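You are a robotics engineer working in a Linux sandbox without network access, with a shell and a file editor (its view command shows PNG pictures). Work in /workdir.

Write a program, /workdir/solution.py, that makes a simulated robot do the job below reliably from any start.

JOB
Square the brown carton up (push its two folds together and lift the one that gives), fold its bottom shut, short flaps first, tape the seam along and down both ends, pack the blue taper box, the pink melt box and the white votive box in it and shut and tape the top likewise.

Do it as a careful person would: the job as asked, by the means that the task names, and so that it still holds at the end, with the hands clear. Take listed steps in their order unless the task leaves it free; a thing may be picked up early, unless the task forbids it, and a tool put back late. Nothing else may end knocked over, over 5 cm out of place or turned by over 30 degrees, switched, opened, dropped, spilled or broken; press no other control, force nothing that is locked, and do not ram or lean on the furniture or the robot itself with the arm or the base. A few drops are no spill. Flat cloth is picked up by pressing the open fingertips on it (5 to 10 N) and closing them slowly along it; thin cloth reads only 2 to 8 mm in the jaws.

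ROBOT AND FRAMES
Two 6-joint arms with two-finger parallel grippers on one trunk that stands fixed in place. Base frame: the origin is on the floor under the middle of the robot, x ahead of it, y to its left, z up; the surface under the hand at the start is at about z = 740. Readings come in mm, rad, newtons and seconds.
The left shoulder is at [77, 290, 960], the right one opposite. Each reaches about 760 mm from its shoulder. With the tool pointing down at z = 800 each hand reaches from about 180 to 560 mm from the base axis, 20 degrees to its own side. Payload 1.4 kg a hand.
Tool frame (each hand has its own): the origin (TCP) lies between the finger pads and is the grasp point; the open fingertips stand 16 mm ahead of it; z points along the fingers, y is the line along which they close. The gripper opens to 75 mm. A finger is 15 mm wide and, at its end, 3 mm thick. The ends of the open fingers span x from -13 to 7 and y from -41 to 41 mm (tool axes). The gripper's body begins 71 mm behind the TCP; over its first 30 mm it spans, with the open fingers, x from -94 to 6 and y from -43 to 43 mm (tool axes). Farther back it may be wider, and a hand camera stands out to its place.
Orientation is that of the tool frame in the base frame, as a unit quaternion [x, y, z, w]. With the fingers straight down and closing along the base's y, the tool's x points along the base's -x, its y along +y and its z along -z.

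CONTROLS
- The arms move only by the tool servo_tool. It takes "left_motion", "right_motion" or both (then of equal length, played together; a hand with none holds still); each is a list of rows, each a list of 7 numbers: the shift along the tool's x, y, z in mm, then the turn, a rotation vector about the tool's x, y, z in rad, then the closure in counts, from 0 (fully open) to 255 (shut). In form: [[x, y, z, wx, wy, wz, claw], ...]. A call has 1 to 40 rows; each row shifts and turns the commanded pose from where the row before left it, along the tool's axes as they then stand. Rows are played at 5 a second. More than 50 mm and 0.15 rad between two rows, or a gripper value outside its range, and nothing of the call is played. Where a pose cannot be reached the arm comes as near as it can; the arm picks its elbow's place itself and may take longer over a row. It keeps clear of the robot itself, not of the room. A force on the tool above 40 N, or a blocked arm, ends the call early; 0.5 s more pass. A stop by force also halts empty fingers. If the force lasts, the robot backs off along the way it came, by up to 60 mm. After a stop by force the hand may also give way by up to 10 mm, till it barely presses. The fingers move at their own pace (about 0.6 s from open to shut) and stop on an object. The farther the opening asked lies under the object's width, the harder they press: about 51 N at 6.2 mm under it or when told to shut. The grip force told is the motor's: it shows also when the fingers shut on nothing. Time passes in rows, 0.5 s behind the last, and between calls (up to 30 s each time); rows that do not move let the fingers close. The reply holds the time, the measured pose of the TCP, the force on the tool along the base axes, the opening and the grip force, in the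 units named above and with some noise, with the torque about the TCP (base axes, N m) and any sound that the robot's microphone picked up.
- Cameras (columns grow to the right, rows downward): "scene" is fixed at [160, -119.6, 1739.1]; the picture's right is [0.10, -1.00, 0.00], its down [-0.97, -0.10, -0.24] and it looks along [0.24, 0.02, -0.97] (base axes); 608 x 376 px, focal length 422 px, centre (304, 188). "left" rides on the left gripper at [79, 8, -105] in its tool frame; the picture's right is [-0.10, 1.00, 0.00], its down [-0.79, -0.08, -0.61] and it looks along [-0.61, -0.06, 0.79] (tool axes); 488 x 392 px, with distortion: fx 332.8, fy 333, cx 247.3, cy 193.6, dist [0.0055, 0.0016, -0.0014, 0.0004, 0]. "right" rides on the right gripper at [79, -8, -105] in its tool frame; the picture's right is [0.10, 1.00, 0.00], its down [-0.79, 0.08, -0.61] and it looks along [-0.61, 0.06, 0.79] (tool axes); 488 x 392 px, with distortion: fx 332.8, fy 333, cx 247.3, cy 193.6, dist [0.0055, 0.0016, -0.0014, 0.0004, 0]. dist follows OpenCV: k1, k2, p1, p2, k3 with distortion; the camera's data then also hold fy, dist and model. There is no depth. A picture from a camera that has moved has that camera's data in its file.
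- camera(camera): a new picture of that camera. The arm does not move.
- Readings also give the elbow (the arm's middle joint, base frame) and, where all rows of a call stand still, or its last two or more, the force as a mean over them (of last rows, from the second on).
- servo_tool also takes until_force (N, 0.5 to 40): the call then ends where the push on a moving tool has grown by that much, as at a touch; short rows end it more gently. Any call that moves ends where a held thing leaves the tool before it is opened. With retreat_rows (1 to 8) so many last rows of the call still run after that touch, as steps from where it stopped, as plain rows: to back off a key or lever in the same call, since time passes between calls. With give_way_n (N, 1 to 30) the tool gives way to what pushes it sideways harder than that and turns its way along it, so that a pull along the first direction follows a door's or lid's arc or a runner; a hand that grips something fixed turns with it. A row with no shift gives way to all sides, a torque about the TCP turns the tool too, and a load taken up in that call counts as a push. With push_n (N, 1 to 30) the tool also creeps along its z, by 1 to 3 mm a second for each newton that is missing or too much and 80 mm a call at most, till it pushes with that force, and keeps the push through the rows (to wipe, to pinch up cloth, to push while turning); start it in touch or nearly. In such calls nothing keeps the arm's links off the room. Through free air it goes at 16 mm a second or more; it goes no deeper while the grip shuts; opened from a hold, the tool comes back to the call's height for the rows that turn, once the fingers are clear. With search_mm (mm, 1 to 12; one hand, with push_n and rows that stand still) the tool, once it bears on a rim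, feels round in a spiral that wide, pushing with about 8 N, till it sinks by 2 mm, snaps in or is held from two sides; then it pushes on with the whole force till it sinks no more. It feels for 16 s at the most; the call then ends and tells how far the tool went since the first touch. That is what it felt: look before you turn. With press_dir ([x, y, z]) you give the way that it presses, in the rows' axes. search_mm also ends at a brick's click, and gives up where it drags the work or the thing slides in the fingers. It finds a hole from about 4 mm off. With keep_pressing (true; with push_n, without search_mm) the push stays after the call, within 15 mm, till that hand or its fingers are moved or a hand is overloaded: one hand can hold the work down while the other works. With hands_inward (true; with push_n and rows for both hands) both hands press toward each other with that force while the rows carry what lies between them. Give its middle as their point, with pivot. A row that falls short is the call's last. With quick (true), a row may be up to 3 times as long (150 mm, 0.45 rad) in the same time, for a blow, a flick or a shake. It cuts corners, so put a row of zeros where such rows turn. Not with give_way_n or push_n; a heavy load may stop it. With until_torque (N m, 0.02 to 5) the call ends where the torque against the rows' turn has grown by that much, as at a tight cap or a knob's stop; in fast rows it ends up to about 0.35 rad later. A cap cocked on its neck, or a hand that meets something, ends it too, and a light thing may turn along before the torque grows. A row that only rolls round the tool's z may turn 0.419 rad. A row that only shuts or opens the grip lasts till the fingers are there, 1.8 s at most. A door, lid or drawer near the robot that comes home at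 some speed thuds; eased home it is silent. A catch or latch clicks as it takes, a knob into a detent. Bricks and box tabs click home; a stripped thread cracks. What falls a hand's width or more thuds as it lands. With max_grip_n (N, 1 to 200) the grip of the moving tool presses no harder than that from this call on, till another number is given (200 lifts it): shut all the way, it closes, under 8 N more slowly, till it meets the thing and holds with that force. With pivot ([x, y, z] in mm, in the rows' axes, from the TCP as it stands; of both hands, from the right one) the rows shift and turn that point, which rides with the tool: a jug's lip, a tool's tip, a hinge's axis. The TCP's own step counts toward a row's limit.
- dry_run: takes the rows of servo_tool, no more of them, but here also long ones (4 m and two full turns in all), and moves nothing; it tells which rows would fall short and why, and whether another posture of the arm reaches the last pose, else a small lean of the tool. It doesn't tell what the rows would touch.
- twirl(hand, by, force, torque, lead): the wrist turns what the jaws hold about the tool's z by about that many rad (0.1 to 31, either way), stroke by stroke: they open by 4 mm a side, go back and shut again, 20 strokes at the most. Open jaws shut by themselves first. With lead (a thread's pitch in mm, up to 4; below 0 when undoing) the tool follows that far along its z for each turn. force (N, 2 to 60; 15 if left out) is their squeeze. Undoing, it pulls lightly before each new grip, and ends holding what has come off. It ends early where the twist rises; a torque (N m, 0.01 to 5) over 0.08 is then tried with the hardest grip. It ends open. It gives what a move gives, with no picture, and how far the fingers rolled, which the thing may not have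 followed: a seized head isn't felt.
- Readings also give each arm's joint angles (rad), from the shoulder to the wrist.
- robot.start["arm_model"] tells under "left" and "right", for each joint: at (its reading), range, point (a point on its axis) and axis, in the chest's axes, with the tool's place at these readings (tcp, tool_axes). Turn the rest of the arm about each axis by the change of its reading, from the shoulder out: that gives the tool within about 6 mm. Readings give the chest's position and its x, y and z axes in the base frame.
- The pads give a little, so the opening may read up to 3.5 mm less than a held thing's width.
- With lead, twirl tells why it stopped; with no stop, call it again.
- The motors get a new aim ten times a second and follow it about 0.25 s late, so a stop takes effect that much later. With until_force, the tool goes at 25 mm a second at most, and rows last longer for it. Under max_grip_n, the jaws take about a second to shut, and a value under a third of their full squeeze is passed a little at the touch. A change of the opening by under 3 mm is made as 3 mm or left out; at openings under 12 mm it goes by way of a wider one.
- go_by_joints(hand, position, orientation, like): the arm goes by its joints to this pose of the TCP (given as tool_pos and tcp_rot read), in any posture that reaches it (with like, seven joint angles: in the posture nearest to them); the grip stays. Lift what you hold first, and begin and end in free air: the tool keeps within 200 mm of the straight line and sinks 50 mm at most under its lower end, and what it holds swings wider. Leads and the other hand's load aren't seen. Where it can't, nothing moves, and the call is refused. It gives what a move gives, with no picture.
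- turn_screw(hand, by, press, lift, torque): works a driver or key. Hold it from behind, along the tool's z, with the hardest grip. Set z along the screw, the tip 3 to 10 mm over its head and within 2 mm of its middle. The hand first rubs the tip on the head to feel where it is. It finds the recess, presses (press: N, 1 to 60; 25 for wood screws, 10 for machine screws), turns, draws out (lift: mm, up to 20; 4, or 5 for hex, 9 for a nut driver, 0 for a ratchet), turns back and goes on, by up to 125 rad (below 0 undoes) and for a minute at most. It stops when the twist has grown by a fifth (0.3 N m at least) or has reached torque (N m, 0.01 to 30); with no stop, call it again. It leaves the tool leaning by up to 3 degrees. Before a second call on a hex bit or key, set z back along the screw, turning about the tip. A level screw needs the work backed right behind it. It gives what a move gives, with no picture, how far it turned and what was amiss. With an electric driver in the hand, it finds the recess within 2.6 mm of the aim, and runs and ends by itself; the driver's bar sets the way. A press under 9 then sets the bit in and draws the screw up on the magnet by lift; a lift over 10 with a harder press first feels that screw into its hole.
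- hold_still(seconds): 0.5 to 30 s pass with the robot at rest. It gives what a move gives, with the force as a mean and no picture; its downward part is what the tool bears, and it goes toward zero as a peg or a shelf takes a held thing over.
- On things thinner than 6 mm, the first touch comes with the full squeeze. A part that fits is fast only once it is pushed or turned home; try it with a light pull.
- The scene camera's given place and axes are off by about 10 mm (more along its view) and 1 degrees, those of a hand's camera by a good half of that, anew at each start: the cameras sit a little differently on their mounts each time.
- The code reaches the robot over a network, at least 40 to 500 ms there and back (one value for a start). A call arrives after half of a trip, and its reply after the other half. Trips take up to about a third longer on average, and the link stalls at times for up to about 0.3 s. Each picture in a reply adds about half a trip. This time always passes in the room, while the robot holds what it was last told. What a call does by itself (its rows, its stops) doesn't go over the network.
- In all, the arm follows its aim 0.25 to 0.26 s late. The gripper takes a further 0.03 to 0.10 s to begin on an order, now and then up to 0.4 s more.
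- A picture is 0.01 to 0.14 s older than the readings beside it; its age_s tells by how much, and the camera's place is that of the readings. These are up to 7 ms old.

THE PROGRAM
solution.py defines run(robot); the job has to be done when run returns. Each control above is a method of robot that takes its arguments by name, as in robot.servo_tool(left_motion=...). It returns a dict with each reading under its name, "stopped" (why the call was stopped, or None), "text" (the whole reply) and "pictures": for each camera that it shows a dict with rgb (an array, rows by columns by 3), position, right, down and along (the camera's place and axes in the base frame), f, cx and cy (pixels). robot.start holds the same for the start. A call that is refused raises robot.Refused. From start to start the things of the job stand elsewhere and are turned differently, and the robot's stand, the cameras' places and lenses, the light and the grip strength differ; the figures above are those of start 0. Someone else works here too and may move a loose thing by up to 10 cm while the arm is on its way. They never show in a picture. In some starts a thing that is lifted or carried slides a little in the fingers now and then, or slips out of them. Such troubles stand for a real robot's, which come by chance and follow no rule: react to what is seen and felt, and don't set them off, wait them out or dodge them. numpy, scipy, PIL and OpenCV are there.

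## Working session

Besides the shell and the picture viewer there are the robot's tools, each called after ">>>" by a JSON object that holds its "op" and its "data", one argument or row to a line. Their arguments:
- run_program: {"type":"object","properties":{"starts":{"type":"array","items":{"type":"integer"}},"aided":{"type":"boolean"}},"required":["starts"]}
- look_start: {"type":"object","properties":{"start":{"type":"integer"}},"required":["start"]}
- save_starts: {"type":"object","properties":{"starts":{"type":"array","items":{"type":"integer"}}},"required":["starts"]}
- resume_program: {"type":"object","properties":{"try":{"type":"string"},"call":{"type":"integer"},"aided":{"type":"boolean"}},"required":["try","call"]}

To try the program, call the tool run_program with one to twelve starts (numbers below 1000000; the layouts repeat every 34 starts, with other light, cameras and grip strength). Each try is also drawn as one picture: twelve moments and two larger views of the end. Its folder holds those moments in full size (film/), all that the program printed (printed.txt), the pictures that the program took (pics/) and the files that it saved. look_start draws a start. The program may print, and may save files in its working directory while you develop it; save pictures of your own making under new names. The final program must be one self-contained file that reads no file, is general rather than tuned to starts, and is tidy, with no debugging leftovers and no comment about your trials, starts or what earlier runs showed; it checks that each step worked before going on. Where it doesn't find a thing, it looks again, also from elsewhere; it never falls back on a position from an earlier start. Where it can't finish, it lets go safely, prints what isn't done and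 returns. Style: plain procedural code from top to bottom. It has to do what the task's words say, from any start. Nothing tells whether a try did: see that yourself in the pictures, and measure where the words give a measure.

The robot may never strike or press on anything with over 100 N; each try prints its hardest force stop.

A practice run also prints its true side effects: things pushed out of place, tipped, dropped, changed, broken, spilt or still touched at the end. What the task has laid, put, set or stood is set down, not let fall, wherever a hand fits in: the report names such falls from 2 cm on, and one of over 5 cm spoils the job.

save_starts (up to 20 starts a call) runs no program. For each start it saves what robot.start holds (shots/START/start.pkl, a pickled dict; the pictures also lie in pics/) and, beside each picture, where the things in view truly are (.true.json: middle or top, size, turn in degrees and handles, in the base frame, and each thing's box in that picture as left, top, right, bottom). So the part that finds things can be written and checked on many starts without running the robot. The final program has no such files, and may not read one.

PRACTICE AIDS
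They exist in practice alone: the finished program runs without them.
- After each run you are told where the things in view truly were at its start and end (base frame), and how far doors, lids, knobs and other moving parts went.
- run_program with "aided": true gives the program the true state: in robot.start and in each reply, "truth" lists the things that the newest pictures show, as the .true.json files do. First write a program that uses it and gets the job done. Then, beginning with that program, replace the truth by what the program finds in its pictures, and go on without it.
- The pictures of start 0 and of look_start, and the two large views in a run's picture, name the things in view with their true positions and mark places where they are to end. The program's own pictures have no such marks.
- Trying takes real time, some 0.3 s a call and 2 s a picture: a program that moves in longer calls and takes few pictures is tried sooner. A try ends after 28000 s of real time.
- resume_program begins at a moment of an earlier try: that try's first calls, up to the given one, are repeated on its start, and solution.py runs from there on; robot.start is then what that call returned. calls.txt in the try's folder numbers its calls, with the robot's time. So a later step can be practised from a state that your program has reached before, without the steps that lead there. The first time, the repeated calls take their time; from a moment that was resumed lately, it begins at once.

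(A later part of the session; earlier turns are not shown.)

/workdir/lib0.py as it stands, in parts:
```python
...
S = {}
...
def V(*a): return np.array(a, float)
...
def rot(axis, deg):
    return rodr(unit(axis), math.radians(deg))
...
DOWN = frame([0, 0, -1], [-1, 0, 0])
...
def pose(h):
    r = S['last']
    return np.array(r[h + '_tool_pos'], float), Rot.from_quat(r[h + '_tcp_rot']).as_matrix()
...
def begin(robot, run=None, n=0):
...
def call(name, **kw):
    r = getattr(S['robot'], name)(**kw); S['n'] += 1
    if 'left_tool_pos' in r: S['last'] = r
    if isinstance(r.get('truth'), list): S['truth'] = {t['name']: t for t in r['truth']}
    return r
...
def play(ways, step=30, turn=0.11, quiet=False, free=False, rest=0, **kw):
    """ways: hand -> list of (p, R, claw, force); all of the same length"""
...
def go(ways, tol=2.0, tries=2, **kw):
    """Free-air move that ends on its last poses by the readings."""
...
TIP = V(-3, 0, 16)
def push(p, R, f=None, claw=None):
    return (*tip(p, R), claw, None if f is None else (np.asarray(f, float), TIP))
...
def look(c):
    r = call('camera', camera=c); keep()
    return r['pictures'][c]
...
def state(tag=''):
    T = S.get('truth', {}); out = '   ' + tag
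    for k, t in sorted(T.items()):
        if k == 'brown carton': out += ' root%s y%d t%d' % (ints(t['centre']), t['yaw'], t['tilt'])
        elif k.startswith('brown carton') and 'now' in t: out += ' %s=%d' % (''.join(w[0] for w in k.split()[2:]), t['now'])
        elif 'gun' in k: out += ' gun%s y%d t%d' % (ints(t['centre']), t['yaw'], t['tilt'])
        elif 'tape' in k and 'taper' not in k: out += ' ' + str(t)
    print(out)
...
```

>>> {"op": "run_program", "data": {
  "starts": [0],
  "aided": true
}}

```text
start 0: the program ran to its end; ended at 15 s after 73 calls; force stops 0; side effects: none; picture: runs/013_start0/film.png
truly, at the start (base frame, mm): brown carton middle [378.0, -105.0, 742.0], turned -90.0 degrees; blue taper box middle [374.0, 208.0, 753.0], turned 2.0 degrees; brown carton inside top [333.0, -105.0, 818.0], turned -90.0 degrees; pink melt box middle [308.0, 113.0, 757.0], turned 13.0 degrees; white votive box middle [562.0, 83.0, 760.0], turned 116.0 degrees; brown carton left bottom flap middle [293.0, -75.0, 748.0], turned to 0.0 degrees (shut 90.0, open 0.0); brown carton front bottom flap middle [289.0, -105.0, 742.0], turned to 0.0 degrees (shut 90.0, open 0.0); brown carton left wall middle [378.0, -75.0, 748.0], turned to 2.0 degrees (shut 90.0, open 0.0); brown carton back bottom flap middle [289.0, -255.0, 751.0], turned to 0.0 degrees (shut 90.0, open 0.0); purple wax rosette middle [348.0, 286.0, 766.0], turned 132.0 degrees; brown carton back wall middle [378.0, -255.0, 751.0], turned to 178.0 degrees (shut 90.0, open 0.0); brown carton left top flap middle [463.0, -75.0, 748.0], turned to 0.0 degrees (shut 90.0, open 0.0); teal wax rosette middle [408.0, 286.0, 766.0], turned -154.0 degrees; brown carton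 front top flap middle [467.0, -105.0, 742.0], turned to 0.0 degrees (shut 90.0, open 0.0); brown carton back top flap middle [467.0, -255.0, 751.0], turned to 0.0 degrees (shut 90.0, open 0.0); pink wax bloom middle [348.0, 344.0, 766.0], turned 95.0 degrees
truly, at the end (base frame, mm): brown carton middle [378.0, -105.0, 742.0], turned -90.0 degrees; blue taper box middle [374.0, 208.0, 753.0], turned 2.0 degrees; brown carton inside top [333.0, -105.0, 818.0], turned -90.0 degrees; pink melt box middle [308.0, 113.0, 757.0], turned 13.0 degrees; white votive box middle [562.0, 83.0, 760.0], turned 116.0 degrees; brown carton right bottom flap middle [293.0, -285.0, 744.0], turned to -0.0 degrees (shut 90.0, open 0.0); green tape gun middle [412.0, -493.0, 769.0], turned 6.0 degrees; brown carton back bottom flap middle [289.0, -255.0, 751.0], turned to 0.0 degrees (shut 90.0, open 0.0); purple wax rosette middle [348.0, 286.0, 766.0], turned 132.0 degrees; brown carton right wall middle [378.0, -285.0, 744.0], turned to 2.0 degrees (shut 90.0, open 0.0); brown carton back wall middle [378.0, -255.0, 751.0], turned to 178.0 degrees (shut 90.0, open 0.0); teal wax rosette middle [408.0, 286.0, 766.0], turned -154.0 degrees; brown carton right top flap middle [463.0, -285.0, 744.0], turned to -0.0 degrees (shut 90.0, open 0.0); brown carton left bottom flap middle [293.0, -75.0, 748.0], turned to 0.0 degrees (shut 90.0, open 0.0); pink wax bloom middle [348.0, 344.0, 766.0], turned 95.0 degrees; brown carton back top flap middle [467.0, -255.0, 751.0], turned to 0.0 degrees (shut 90.0, open 0.0)
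truly, parts that move: brown carton left bottom flap turns from 90 (shut) to 0 (open) degrees: 0 at the start, 0 to 0 on the way, 0 at the end; brown carton front bottom flap turns from 90 (shut) to 0 (open) degrees: 0 at the start, 0 to 0 on the way, 0 at the end; brown carton left wall turns from 90 (shut) to 0 (open) degrees: 2 at the start, 2 to 2 on the way, 2 at the end; brown carton back bottom flap turns from 90 (shut) to 0 (open) degrees: 0 at the start, 0 to 0 on the way, 0 at the end; brown carton back wall turns from 90 (shut) to 0 (open) degrees: 178 at the start, 178 to 178 on the way, 178 at the end; brown carton left top flap turns from 90 (shut) to 0 (open) degrees: 0 at the start, 0 to 0 on the way, 0 at the end; brown carton front top flap turns from 90 (shut) to 0 (open) degrees: 0 at the start, 0 to 0 on the way, 0 at the end; brown carton back top flap turns from 90 (shut) to 0 (open) degrees: 0 at the start, 0 to 0 on the way, 0 at the end
left hand would fall short: row 22, 23, 24, 25, 26, 27, 28, 29, 30, 31 (row 22: the arm would meet the robot's body; short by 12.0 mm and 0.0 rad; no clear posture reaches the last pose from here)
down 0 760:160 820:160 880:80 940:80 1000:j360
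down 200 760:180 820:160 880:110 940:110 1000:j100
f30 0 760:310 820:190 880:130 940:130 1000:130
f30 200 760:310 820:240 880:140 940:130 1000:j120
r90 0 760:220 820:210 880:- 940:- 1000:j360
r90 200 760:220 820:210 880:130 940:70 1000:-
r90f15 0 760:240 820:230 880:190 940:- 1000:-
r90f15 200 760:240 820:230 880:190 940:110 1000:j70
r90f30 0 760:240 820:250 880:190 940:100 1000:100
r90f30 200 760:240 820:250 880:190 940:140 1000:j100
side45 0 760:260 820:160 880:160 940:- 1000:-
side45 200 760:260 820:190 880:220 940:210 1000:160
side80 0 760:j270 820:260 880:j180 940:j110 1000:-
side80 200 760:160 820:260 880:190 940:220 1000:j360
```

```bash
cd /workdir
cat > body.py <<'EOF'
def run(robot):
    begin(robot)
    O = V(50, 50, 0)
    RL = rot(Y, -25) @ rot(Z, -90) @ DOWN; RR = rot(X, 15) @ DOWN
    go({'right': [push(O + [378, -380, 900], RR, claw=255)]})
    go({'left': [push(O + [235, -100, 860], RL, claw=255)], 'right': [push(O + [378, -380, 850], RR, claw=255)]})
    go({'left': [push(O + [235, -100, 755], RL)], 'right': [push(O + [378, -380, 755], RR)]})
    play({'left': [push(O + [235, -100, 738], RL, [0, 0, -2])], 'right': [push(O + [378, -380, 738], RR)]}, step=8)
    z0 = (pose('left')[0] + pose('left')[1] @ TIP)[2]; print('table', z0)
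    look('left'); look('scene')
    go({'left': [push(O + [235, -100, z0 + 15], RL)]})
    go({'left': [push(O + [240, -100, z0 + 7], RL)]}, tol=1)
    print(pose('left')[0] + pose('left')[1] @ TIP)
    play({'left': [push(O + [262, -100, z0 + 6.5], RL)]}, step=3, rest=1); state()
    look('left')
    play({'left': [push(O + [262, -100, z0 + 2], RL, [0, 0, -8])]}, step=3, rest=1); state()
    look('left')
    x = S['truth']['brown carton']['centre'][0]
    for a in (0, 4, 8, 16, 30):
        t = math.radians(a); f = 4
        play({'right': [push([x, 50 - 215 - 148 * math.cos(t), 740 + 145 * math.sin(t)], RR, [0, f, 0])]}, step=5, rest=1); state(str(a))
    look('left'); look('right'); look('scene')
    play({'right': [push([x, -340, 830], RR)]}, step=10)
    look('scene'); state()
    call('hold_still', seconds=5); state()
EOF
cat lib0.py body.py > solution.py
```

```text
(no output)
```

>>> {"op": "run_program", "data": {
  "starts": [18],
  "aided": true
}}

```text
start 18: the program ran to its end; ended at 48 s after 31 calls; force stops 0; side effects: carton front bottom is still touched; picture: runs/014_start18/film.png
truly, at the start (base frame, mm): brown carton middle [428.0, -55.0, 742.0], turned -90.0 degrees; blue taper box middle [398.0, 200.0, 753.0], turned 2.0 degrees; brown carton inside top [383.0, -55.0, 818.0], turned -90.0 degrees; pink melt box middle [396.0, 118.0, 757.0], turned 5.0 degrees; white votive box middle [628.0, 174.0, 760.0], turned -110.0 degrees; purple wax rosette middle [398.0, 336.0, 766.0], turned 132.0 degrees; teal wax rosette middle [458.0, 336.0, 766.0], turned -154.0 degrees; brown carton front bottom flap middle [339.0, -55.0, 742.0], turned to 0.0 degrees (shut 90.0, open 0.0); brown carton left bottom flap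 middle [343.0, -25.0, 748.0], turned to 0.0 degrees (shut 90.0, open 0.0); pink wax bloom middle [398.0, 394.0, 766.0], turned 95.0 degrees; brown carton back bottom flap middle [339.0, -205.0, 751.0], turned to 0.0 degrees (shut 90.0, open 0.0); plant board middle [458.0, 365.0, 750.0], turned -90.0 degrees; tall wax cactus middle [518.0, 365.0, 782.0], turned -117.0 degrees; brown carton left wall middle [428.0, -25.0, 748.0], turned to 2.0 degrees (shut 90.0, open 0.0); brown carton back wall middle [428.0, -205.0, 751.0], turned to 178.0 degrees (shut 90.0, open 0.0); brown carton left top flap middle [513.0, -25.0, 748.0], turned to 0.0 degrees (shut 90.0, open 0.0)
truly, at the end (base frame, mm): blue taper box middle [398.0, 200.0, 753.0], turned 2.0 degrees; brown carton inside top [392.0, -50.0, 819.0], turned -90.0 degrees; pink melt box middle [396.0, 118.0, 757.0], turned 5.0 degrees; white votive box middle [628.0, 174.0, 760.0], turned -110.0 degrees; brown carton front bottom flap middle [348.0, -51.0, 742.0], turned to -0.1 degrees (shut 90.0, open 0.0); brown carton left bottom flap middle [352.0, -20.0, 750.0], turned to 0.1 degrees (shut 90.0, open 0.0); green tape gun middle [462.0, -443.0, 769.0], turned 6.0 degrees; brown carton left wall middle [436.0, -20.0, 750.0], turned to 3.3 degrees (shut 90.0, open 0.0); brown carton right wall middle [437.0, -230.0, 746.0], turned to 3.3 degrees (shut 90.0, open 0.0); brown carton back bottom flap middle [349.0, -200.0, 754.0], turned to 0.0 degrees (shut 90.0, open 0.0); brown carton back wall middle [437.0, -200.0, 754.0], turned to 176.7 degrees (shut 90.0, open 0.0); brown carton right bottom flap middle [353.0, -230.0, 746.0], turned to -0.0 degrees (shut 90.0, open 0.0); brown carton right top flap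 middle [522.0, -230.0, 746.0], turned to -0.0 degrees (shut 90.0, open 0.0); brown carton back top flap middle [526.0, -199.0, 754.0], turned to 0.0 degrees (shut 90.0, open 0.0); brown carton left top flap middle [521.0, -19.0, 750.0], turned to 0.0 degrees (shut 90.0, open 0.0); brown carton front top flap middle [525.0, -50.0, 742.0], turned to 0.1 degrees (shut 90.0, open 0.0)
truly, parts that move: brown carton front bottom flap turns from 90 (shut) to 0 (open) degrees: 0 at the start, -0.1 to 0.4 on the way, -0.1 at the end; brown carton left bottom flap turns from 90 (shut) to 0 (open) degrees: 0 at the start, 0 to 0.1 on the way, 0.1 at the end; brown carton back bottom flap turns from 90 (shut) to 0 (open) degrees: 0 at the start, 0 to 0 on the way, 0 at the end; brown carton left wall turns from 90 (shut) to 0 (open) degrees: 2 at the start, 2 to 25.3 on the way, 3.3 at the end; brown carton back wall turns from 90 (shut) to 0 (open) degrees: 178 at the start, 154.7 to 178 on the way, 176.7 at the end; brown carton left top flap turns from 90 (shut) to 0 (open) degrees: 0 at the start, 0 to 0 on the way, 0 at the end; brown carton back top flap turns from 90 (shut) to 0 (open) degrees: 0 at the start, 0 to 0 on the way, 0 at the end; brown carton front top flap turns from 90 (shut) to 0 (open) degrees: 0 at the start, 0 to 0.1 on the way, 0.1 at the end
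#9 L (278,-47,753) e(-2,4,0) r(0,0,1) F(0,0,4) w0 R (425,-334,753) e(0,0,0) r(0,0,0) F(-1,1,2) w0 
table 738.0788919327366
[291.2 -51.4 746.1]
#17 L (305,-47,759) e(-4,0,-2) r(0,1,0) F(-3,4,0) w0 
    root(435,-56,742) y-92 t0 bbf=0 btf=0 bw=178 fbf=0 ftf=0 lbf=0 ltf=0 lw=2 gun(462,-443,769) y6 t0
#19 L (305,-47,755) e(-6,0,-1) r(0,2,0) F(-2,2,11) w0 
    root(435,-56,742) y-92 t0 bbf=0 btf=0 bw=178 fbf=0 ftf=0 lbf=0 ltf=0 lw=2 gun(462,-443,769) y6 t0
#21 R (432,-317,755) e(5,6,2) r(1,-1,1) F(-5,-3,1) w0 
   0 root(436,-52,742) y-90 t0 bbf=0 btf=0 bw=177 fbf=0 ftf=0 lbf=0 ltf=0 lw=2 gun(462,-443,769) y6 t0
#22 R (432,-317,766) e(6,5,-6) r(1,-1,1) F(0,-3,-3) w0 
   4 root(436,-52,742) y-90 t0 bbf=0 btf=0 bw=177 fbf=0 ftf=0 lbf=0 ltf=0 lw=2 gun(462,-443,769) y6 t0
#23 R (432,-316,776) e(6,5,-9) r(1,-1,0) F(2,-4,-4) w0 
   8 root(436,-52,742) y-90 t0 bbf=0 btf=0 bw=174 fbf=0 ftf=0 lbf=0 ltf=0 lw=5 gun(462,-443,769) y6 t0
#24 R (432,-311,795) e(5,3,-10) r(1,-1,0) F(1,-4,-4) w0 
   16 root(436,-52,743) y-90 t1 bbf=0 btf=0 bw=167 fbf=0 ftf=0 lbf=0 ltf=0 lw=12 gun(462,-443,769) y6 t0
#25 R (432,-297,828) e(6,1,-8) r(0,-1,0) F(2,-5,-4) w0 
   30 root(436,-50,745) y-90 t2 bbf=0 btf=0 bw=155 fbf=0 ftf=0 lbf=0 ltf=0 lw=24 gun(462,-443,769) y6 t0
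#29 R (432,-344,845) e(2,1,-2) r(0,0,0) F(-4,2,-1) w0 
    bbf=0 btf=0 bw=176 fbf=0 ftf=0 lbf=0 ltf=0 lw=3 rbf=0 rtf=0 rw=3 gun(462,-443,769) y6 t0
    bbf=0 btf=0 bw=176 fbf=0 ftf=0 lbf=0 ltf=0 lw=3 rbf=0 rtf=0 rw=3 gun(462,-443,769) y6 t0
```

```bash
cd /workdir
cat > body.py <<'EOF'
def run(robot):
    begin(robot)
    O = V(50, 50, 0)
    RL = rot(Y, -35) @ rot(Z, -90) @ DOWN; RR = rot(X, 15) @ DOWN
    go({'right': [push(O + [378, -380, 900], RR, claw=255)]})
    go({'left': [push(O + [235, -100, 860], RL, claw=255)], 'right': [push(O + [378, -380, 850], RR, claw=255)]})
    go({'left': [push(O + [235, -100, 755], RL)], 'right': [push(O + [378, -380, 755], RR)]})
    play({'left': [push(O + [235, -100, 738], RL, [0, 0, -2])], 'right': [push(O + [378, -380, 738], RR)]}, step=8, quiet=True)
    z0 = (pose('left')[0] + pose('left')[1] @ TIP)[2]
    look('scene')
    go({'left': [push(O + [235, -100, z0 + 15], RL)]})
    go({'left': [push(O + [240, -100, z0 + 7], RL)]}, tol=1)
    play({'left': [push(O + [262, -100, z0 + 6.5], RL)]}, step=3, rest=1, quiet=True)
    play({'left': [push(O + [262, -100, z0 + 2], RL, [0, 0, -10])]}, step=3, rest=1, quiet=True); state()
    x = S['truth']['brown carton']['centre'][0]
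    def arc(a, f=0):
        t = math.radians(a); r = np.interp(a, [0, 15, 45], [148, 148, 130]); R = rot(X, np.interp(a, [0, 15, 60], [15, 15, 50])) @ DOWN
        return push([x, 50 - 215 - r * math.cos(t), 740 + r * math.sin(t)], R, [0, f, 0])
    play({'right': [arc(a, 4) for a in (0, 0, 4, 8, 16)] + [arc(25, 3), arc(35, 2), arc(45, 1)]}, step=6, rest=1); state()
    now = 45
    for top in (60, 90, 120, 145):
        play({'right': [arc(a) for a in np.arange(now, top + 1, 5)]}, step=12, rest=1); state('top %d' % top)
        if top == 90: look('scene')
        now = max(top - 60, 15)
        play({'right': [arc(a) for a in np.arange(top, now - 1, -5)]}, step=12, rest=1); state('back %d' % now)
    look('scene')
    call('hold_still', seconds=10); state()
EOF
cat lib0.py body.py > solution.py
```

```text
(no output)
```

>>> {"op": "run_program", "data": {
  "starts": [18],
  "aided": true
}}

```text
start 18: the program crashed; ended at 16 s after 8 calls; force stops 0; side effects: none; picture: runs/015_start18/film.png
truly, at the start (base frame, mm): brown carton middle [428.0, -55.0, 742.0], turned -90.0 degrees; blue taper box middle [398.0, 200.0, 753.0], turned 2.0 degrees; brown carton inside top [383.0, -55.0, 818.0], turned -90.0 degrees; pink melt box middle [396.0, 118.0, 757.0], turned 5.0 degrees; white votive box middle [628.0, 174.0, 760.0], turned -110.0 degrees; purple wax rosette middle [398.0, 336.0, 766.0], turned 132.0 degrees; teal wax rosette middle [458.0, 336.0, 766.0], turned -154.0 degrees; brown carton front bottom flap middle [339.0, -55.0, 742.0], turned to 0.0 degrees (shut 90.0, open 0.0); brown carton left bottom flap middle [343.0, -25.0, 748.0], turned to 0.0 degrees (shut 90.0, open 0.0); pink wax bloom middle [398.0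, 394.0, 766.0], turned 95.0 degrees; brown carton back bottom flap middle [339.0, -205.0, 751.0], turned to 0.0 degrees (shut 90.0, open 0.0); plant board middle [458.0, 365.0, 750.0], turned -90.0 degrees; tall wax cactus middle [518.0, 365.0, 782.0], turned -117.0 degrees; brown carton left wall middle [428.0, -25.0, 748.0], turned to 2.0 degrees (shut 90.0, open 0.0); brown carton back wall middle [428.0, -205.0, 751.0], turned to 178.0 degrees (shut 90.0, open 0.0); brown carton left top flap middle [513.0, -25.0, 748.0], turned to 0.0 degrees (shut 90.0, open 0.0)
truly, at the end (base frame, mm): brown carton middle [428.0, -55.0, 742.0], turned -90.0 degrees; blue taper box middle [398.0, 200.0, 753.0], turned 2.0 degrees; brown carton inside top [383.0, -55.0, 818.0], turned -90.0 degrees; pink melt box middle [396.0, 118.0, 757.0], turned 5.0 degrees; white votive box middle [628.0, 174.0, 760.0], turned -110.0 degrees; brown carton front bottom flap middle [339.0, -55.0, 742.0], turned to 0.0 degrees (shut 90.0, open 0.0); brown carton left bottom flap middle [343.0, -25.0, 748.0], turned to 0.0 degrees (shut 90.0, open 0.0); brown carton right wall middle [428.0, -235.0, 744.0], turned to 2.0 degrees (shut 90.0, open 0.0); green tape gun middle [462.0, -443.0, 769.0], turned 6.0 degrees; brown carton back wall middle [428.0, -205.0, 751.0], turned to 178.0 degrees (shut 90.0, open 0.0); brown carton right bottom flap middle [343.0, -235.0, 744.0], turned to -0.0 degrees (shut 90.0, open 0.0); brown carton left wall middle [428.0, -25.0, 748.0], turned to 2.0 degrees (shut 90.0, open 0.0); brown carton back bottom flap middle [339.0, -205.0, 751.0], turned to 0.0 degrees (shut 90.0, open 0.0); brown carton back top flap middle [517.0, -205.0, 751.0], turned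 to 0.0 degrees (shut 90.0, open 0.0); brown carton left top flap middle [513.0, -25.0, 748.0], turned to 0.0 degrees (shut 90.0, open 0.0); brown carton front top flap middle [517.0, -55.0, 742.0], turned to 0.0 degrees (shut 90.0, open 0.0)
truly, parts that move: brown carton front bottom flap turns from 90 (shut) to 0 (open) degrees: 0 at the start, 0 to 0 on the way, 0 at the end; brown carton left bottom flap turns from 90 (shut) to 0 (open) degrees: 0 at the start, 0 to 0 on the way, 0 at the end; brown carton back bottom flap turns from 90 (shut) to 0 (open) degrees: 0 at the start, 0 to 0 on the way, 0 at the end; brown carton left wall turns from 90 (shut) to 0 (open) degrees: 2 at the start, 2 to 2 on the way, 2 at the end; brown carton back wall turns from 90 (shut) to 0 (open) degrees: 178 at the start, 178 to 178 on the way, 178 at the end; brown carton left top flap turns from 90 (shut) to 0 (open) degrees: 0 at the start, 0 to 0 on the way, 0 at the end; brown carton back top flap turns from 90 (shut) to 0 (open) degrees: 0 at the start, 0 to 0 on the way, 0 at the end; brown carton front top flap turns from 90 (shut) to 0 (open) degrees: 0 at the start, 0 to 0 on the way, 0 at the end
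#8 L (276,-47,751) e(-4,1,12) r(0,1,0) F(1,-1,2) w0 R (425,-334,753) e(1,0,13) r(0,0,0) F(0,0,2) w0 left hand out of reach, approached as far as the arm can: row 1 (row 1: the arm would meet the robot's body; short by 5.0 mm and 0.0 rad)
Traceback (most recent call last):
  File "solution.py", line 203, in run
    play({'left': [push(O + [235, -100, 738], RL, [0, 0, -2])], 'right': [push(O + [378, -380, 738], RR)]}, step=8, quiet=True)
    ~~~~^^^^^^^^^^^^^^^^^^^^^^^^^^^^^^^^^^^^^^^^^^^^^^^^^^^^^^^^^^^^^^^^^^^^^^^^^^^^^^^^^^^^^^^^^^^^^^^^^^^^^^^^^^^^^^^^^^^^^^^
  File "solution.py", line 144, in play
    if short: raise RuntimeError('short')
              ^^^^^^^^^^^^^^^^^^^^^^^^^^^
RuntimeError: short
```

```bash
cd /workdir && cat lib0.py && cat body.py && ls runs
```

```text
import math, time, json, pickle, os
import numpy as np
import cv2
from scipy.spatial.transform import Rotation as Rot
np.set_printoptions(precision=1, suppress=True, linewidth=160)
S = {}
LOG = []
HANDS = ('left', 'right')
JOINTS = [0, 1, 3, 4, 5, 6]
X, Y, Z = np.eye(3)
def V(*a): return np.array(a, float)
def unit(v):
    v = np.asarray(v, float); return v / np.linalg.norm(v)
def frame(z, x):
    z = unit(z); x = np.asarray(x, float); x = unit(x - z * (x @ z))
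    return np.column_stack([x, np.cross(z, x), z])
def rodr(a, t):
    K = np.array([[0, -a[2], a[1]], [a[2], 0, -a[0]], [-a[1], a[0], 0]])
    return np.eye(3) + math.sin(t) * K + (1 - math.cos(t)) * K @ K
def rot(axis, deg):
    return rodr(unit(axis), math.radians(deg))
def rotvec(R): return Rot.from_matrix(R).as_rotvec()
DOWN = frame([0, 0, -1], [-1, 0, 0])
def fk(h, q):
    m = S['arm'][h]
    R = np.eye(3); t = np.zeros(3); pts = []; axs = []
    for i in range(6):
        pts.append(R @ m['pt'][i] + t); axs.append(R @ m['ax'][i])
        Ri = rodr(m['ax'][i], q[i] - m['at'][i]); t = t + R @ (m['pt'][i] - Ri @ m['pt'][i]); R = R @ Ri
    return R @ m['p'] + t, R @ m['R'], np.array(pts), np.array(axs)
def ik(h, p, R, q0, it=40):
    m = S['arm'][h]
    q = np.array(q0, float)
    for k in range(it):
        pp, RR, pts, axs = fk(h, q)
        e = np.r_[p - pp, 200 * rotvec(R @ RR.T)]
        if np.linalg.norm(e) < 0.1: break
        Jm = np.vstack([np.cross(axs, pp - pts).T, 200 * axs.T])
        dq = np.linalg.solve(Jm.T @ Jm + 30 * np.eye(6), Jm.T @ e)
        dq *= min(1, 0.4 / np.abs(dq).max())
        q = np.clip(q + dq, m['rng'][:, 0] + 0.02, m['rng'][:, 1] - 0.02)
    return q, np.linalg.norm(e)
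def joints(h): return np.array(S['last'][h + '_joint angles'])[JOINTS]
def pose(h):
    r = S['last']
    return np.array(r[h + '_tool_pos'], float), Rot.from_quat(r[h + '_tcp_rot']).as_matrix()
LAG = np.radians([0.4, 1.0, 1.05, 1.3, 1.0, 0.85])
STIFF = np.array([80, 80, 80, 10, 10, 10.0])
def begin(robot, run=None, n=0):
    S['robot'] = robot; S['last'] = robot.start
    S['arm'] = {}; S['n'] = n; S['states'] = {}
    if run:
        old = pickle.load(open('/workdir/runs/%s/states.pkl' % run, 'rb'))
        S['arm'] = old['arm']; S['states'] = {k: v for k, v in old['states'].items() if k <= n}
        S['hand'], S['mem'] = pickle.loads(S['states'][max(S['states'])])
        if 'left_tool_pos' not in S['last']: call('hold_still', seconds=0.5)
        return
    d = robot.start
    c = np.array(d['chest position']); S['hand'] = {}; S['mem'] = {}
    for h in HANDS:
        m = d['arm_model'][h]
        S['arm'][h] = dict(at=np.array(m['at'])[JOINTS], rng=np.array(m['range'])[JOINTS], pt=np.array(m['point'])[JOINTS] + c,
                           ax=np.array([unit(a) for a in np.array(m['axis'])[JOINTS]]), p=np.array(m['tcp']) + c, R=np.array(m['tool_axes']).T)
        S['hand'][h] = dict(side=np.zeros(6), claw=0, load=None)
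        resync(h)
def keep():
    S['states'][S['n']] = pickle.dumps((S['hand'], S['mem']))
    pickle.dump(dict(states=S['states'], arm=S['arm']), open('states.pkl', 'wb')); pickle.dump(LOG, open('log.pkl', 'wb'))
def call(name, **kw):
    r = getattr(S['robot'], name)(**kw); S['n'] += 1
    if 'left_tool_pos' in r: S['last'] = r
    if isinstance(r.get('truth'), list): S['truth'] = {t['name']: t for t in r['truth']}
    return r
def notes(r):
    return ' | '.join(l for l in r['text'].split('\n') if not (l.startswith(('left_', 'right_', 'time_s', 'chest', 'left joints', 'right joints', 'truth'))))
def between(a, b, t):
    return a[0] + (b[0] - a[0]) * t, a[1] @ Rot.from_rotvec(rotvec(a[1].T @ b[1]) * t).as_matrix()
def order(h, q, side, force=None):
    """The pose to command so that the soft joints come to q (and the tool pushes with force)."""
    load = S['hand'][h]['load']
    p, R, pts, axs = fk(h, q)
    tau = np.zeros(6)
    if load is not None: tau += np.cross(axs, p + R @ load[1] - pts) @ Z * load[0] / 1000
    if force is not None: tau += np.cross(axs, p + R @ force[1] - pts) @ force[0] / 1000
    rng = S['arm'][h]['rng']
    return fk(h, np.clip(q + LAG * side + tau / STIFF, rng[:, 0] + 0.005, rng[:, 1] - 0.005))[:2]
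def resync(h):
    H = S['hand'][h]
    H['q'] = joints(h); H['goal'] = fk(h, H['q'])[:2]; H['aim'] = order(h, H['q'], H['side'])
def goal(h): return S['hand'][h]['goal']
def spans(a, b, step, turn):
    return max(1, int(math.ceil(max(np.linalg.norm(a[0] - b[0]) / step, np.linalg.norm(rotvec(a[1].T @ b[1])) / turn) - 1e-6)))
def play(ways, step=30, turn=0.11, quiet=False, free=False, rest=0, **kw):
    """ways: hand -> list of (p, R, claw, force); all of the same length"""
    hs = list(ways); seq = {}
    for h in hs:
        H = S['hand'][h]
        if free: resync(h)
        seq[h] = [dict(goal=H['goal'], aim=H['aim'], q=H['q'], side=H['side'], claw=H['claw'])]
    for i in range(len(ways[hs[0]])):
        to = {}
        for h in hs:
            p, R, c, f = (list(ways[h][i]) + [None] * 3)[:4]
            a = seq[h][-1]
            to[h] = (a['goal'][0] if p is None else np.asarray(p, float), a['goal'][1] if R is None else R, a['claw'] if c is None else c, f)
        m = max(spans(seq[h][-1]['goal'], to[h], step, turn) for h in hs)
        frm = {h: seq[h][-1]['goal'] for h in hs}
        for k in range(m):
            nxt = {}
            for h in hs:
                a = seq[h][-1]
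                g = between(frm[h], to[h], (k + 1) / m)
                q, e = ik(h, *g, a['q'])
                if e > 2:
                    print('UNREACHABLE', h, 'way', i, 'row', k, 'of', m, g[0], g[1][:, 2] * 100, 'e %.0f' % e, np.degrees(q)); raise RuntimeError('unreachable')
                side = np.clip(a['side'] + (q - a['q']) / 0.003, -1, 1)
                nxt[h] = dict(goal=g, q=q, side=side, claw=to[h][2], aim=order(h, q, side, to[h][3]))
            parts = max(spans(seq[h][-1]['aim'], nxt[h]['aim'], 48, 0.145) for h in hs)
            for h in hs:
                a = seq[h][-1]
                seq[h] += [dict(nxt[h], aim=between(a['aim'], nxt[h]['aim'], (j + 1) / parts)) for j in range(parts)]
    for h in hs: seq[h] += [seq[h][-1]] * rest
    total = len(seq[hs[0]]) - 1
    for i in range(0, total, 40):
        args = {}
        for h in hs:
            part = seq[h][i:i + 41]
            args[h + '_motion'] = [[*(a['aim'][1].T @ (b['aim'][0] - a['aim'][0])).tolist(), *rotvec(a['aim'][1].T @ b['aim'][1]).tolist(), b['claw']] for a, b in zip(part, part[1:])]
        r = call('servo_tool', **args, **kw)
        short = 'out of reach' in r['text']
        for h in hs:
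            S['hand'][h].update(seq[h][min(i + 40, total)])
            if r['stopped'] or short or 'push_n' in kw or 'give_way_n' in kw: resync(h)
            if 'is now the measured' in r['text']: S['hand'][h]['aim'] = pose(h); S['hand'][h]['side'] = np.zeros(6)
            LOG.append(dict(h=h, qd=seq[h][min(i + 40, total)]['q'], side=S['hand'][h]['side'], q=joints(h), F=r[h + '_ft_force'], M=r[h + '_moment'], stopped=r['stopped'], n=S['n']))
        keep()
        if r['stopped'] or short: break
    if not quiet or notes(r):
        out = '#%d' % S['n']
        for h in hs:
            q, Q = pose(h); p, R = seq[h][-1]['goal']
            out += ' %s %s e%s r%s F%s w%.0f' % (h[0].upper(), ints(p), ints(q - p), ints(np.degrees(rotvec(Q @ R.T))), ints(r[h + '_ft_force']), r[h + '_gripper_width'])
        print(out, notes(r))
    if short: raise RuntimeError('short')
    return r
def ints(v): return '(' + ','.join('%d' % round(a) for a in v) + ')'
def move(h, p=None, R=None, claw=None, **kw):
    return play({h: [(p, R, claw)]}, **kw)
def go(ways, tol=2.0, tries=2, **kw):
    """Free-air move that ends on its last poses by the readings."""
    r = play(ways, free=True, rest=1, quiet=True, **kw)
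    ends = {h: goal(h) for h in ways}
    for k in range(tries):
        off = {h: [ends[h]] for h in ways if np.linalg.norm(pose(h)[0] - ends[h][0]) > tol or np.linalg.norm(rotvec(pose(h)[1].T @ ends[h][1])) > tol / 100}
        if not off or notes(r): break
        r = play(off, free=True, rest=1, quiet=True)
    return r
TIP = V(-3, 0, 16)
def push(p, R, f=None, claw=None):
    return (*tip(p, R), claw, None if f is None else (np.asarray(f, float), TIP))
def tip(p, R):
    """Tool pose that puts the fingertips at p."""
    return np.asarray(p, float) - R @ V(-3, 0, 16), R
def grip(h, claw, n=4, **kw):
    return play({h: [(None, None, claw)] * n}, **kw)
def look(c):
    r = call('camera', camera=c); keep()
    return r['pictures'][c]
def aim(h, target, direction, dist, xdir):
    """Tool pose whose camera sees target from dist along direction in the free upper half of its picture."""
    s = 1 if h == 'left' else -1
    R = frame(direction, xdir) @ frame([-0.40, -0.04 * s, 0.92], [1, 0, 0]).T
    return np.asarray(target, float) - unit(direction) * dist - R @ V(79, 8 * s, -105), R
def tell(*names):
    for n in names:
        for k, t in (S['truth'] or {}).items():
            if n in k: print('   T', k.replace('brown carton', 'bc'), {a: b for a, b in t.items() if a in ('centre', 'top', 'yaw', 'tilt', 'now', 'handles', 'axis')})
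def state(tag=''):
    T = S.get('truth', {}); out = '   ' + tag
    for k, t in sorted(T.items()):
        if k == 'brown carton': out += ' root%s y%d t%d' % (ints(t['centre']), t['yaw'], t['tilt'])
        elif k.startswith('brown carton') and 'now' in t: out += ' %s=%d' % (''.join(w[0] for w in k.split()[2:]), t['now'])
        elif 'gun' in k: out += ' gun%s y%d t%d' % (ints(t['centre']), t['yaw'], t['tilt'])
        elif 'tape' in k and 'taper' not in k: out += ' ' + str(t)
    print(out)
def ang(n): return S['truth'].get('brown carton ' + n, {}).get('now')
def dry(ways):
    args = {}
    for h, way in ways.items():
        a = S['hand'][h]['aim']; rows = []
        for b in way:
            rows.append([*(a[1].T @ (b[0] - a[0])).tolist(), *rotvec(a[1].T @ b[1]).tolist(), S['hand'][h]['claw']]); a = b
        args[h + '_motion'] = rows
    r = S['robot'].dry_run(**args); S['n'] += 1
    return r['text']
def run(robot):
    begin(robot)
    O = V(50, 50, 0)
    RL = rot(Y, -35) @ rot(Z, -90) @ DOWN; RR = rot(X, 15) @ DOWN
    go({'right': [push(O + [378, -380, 900], RR, claw=255)]})
    go({'left': [push(O + [235, -100, 860], RL, claw=255)], 'right': [push(O + [378, -380, 850], RR, claw=255)]})
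    go({'left': [push(O + [235, -100, 755], RL)], 'right': [push(O + [378, -380, 755], RR)]})
    play({'left': [push(O + [235, -100, 738], RL, [0, 0, -2])], 'right': [push(O + [378, -380, 738], RR)]}, step=8, quiet=True)
    z0 = (pose('left')[0] + pose('left')[1] @ TIP)[2]
    look('scene')
    go({'left': [push(O + [235, -100, z0 + 15], RL)]})
    go({'left': [push(O + [240, -100, z0 + 7], RL)]}, tol=1)
    play({'left': [push(O + [262, -100, z0 + 6.5], RL)]}, step=3, rest=1, quiet=True)
    play({'left': [push(O + [262, -100, z0 + 2], RL, [0, 0, -10])]}, step=3, rest=1, quiet=True); state()
    x = S['truth']['brown carton']['centre'][0]
    def arc(a, f=0):
        t = math.radians(a); r = np.interp(a, [0, 15, 45], [148, 148, 130]); R = rot(X, np.interp(a, [0, 15, 60], [15, 15, 50])) @ DOWN
        return push([x, 50 - 215 - r * math.cos(t), 740 + r * math.sin(t)], R, [0, f, 0])
    play({'right': [arc(a, 4) for a in (0, 0, 4, 8, 16)] + [arc(25, 3), arc(35, 2), arc(45, 1)]}, step=6, rest=1); state()
    now = 45
    for top in (60, 90, 120, 145):
        play({'right': [arc(a) for a in np.arange(now, top + 1, 5)]}, step=12, rest=1); state('top %d' % top)
        if top == 90: look('scene')
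        now = max(top - 60, 15)
        play({'right': [arc(a) for a in np.arange(top, now - 1, -5)]}, step=12, rest=1); state('back %d' % now)
    look('scene')
    call('hold_still', seconds=10); state()
002_start1
004_start0
005_start0
006_start0
007_start0
007_start1
008_start0
009_start0
010_start0
011_start0
012_start0
013_start0
014_start18
015_start18
```

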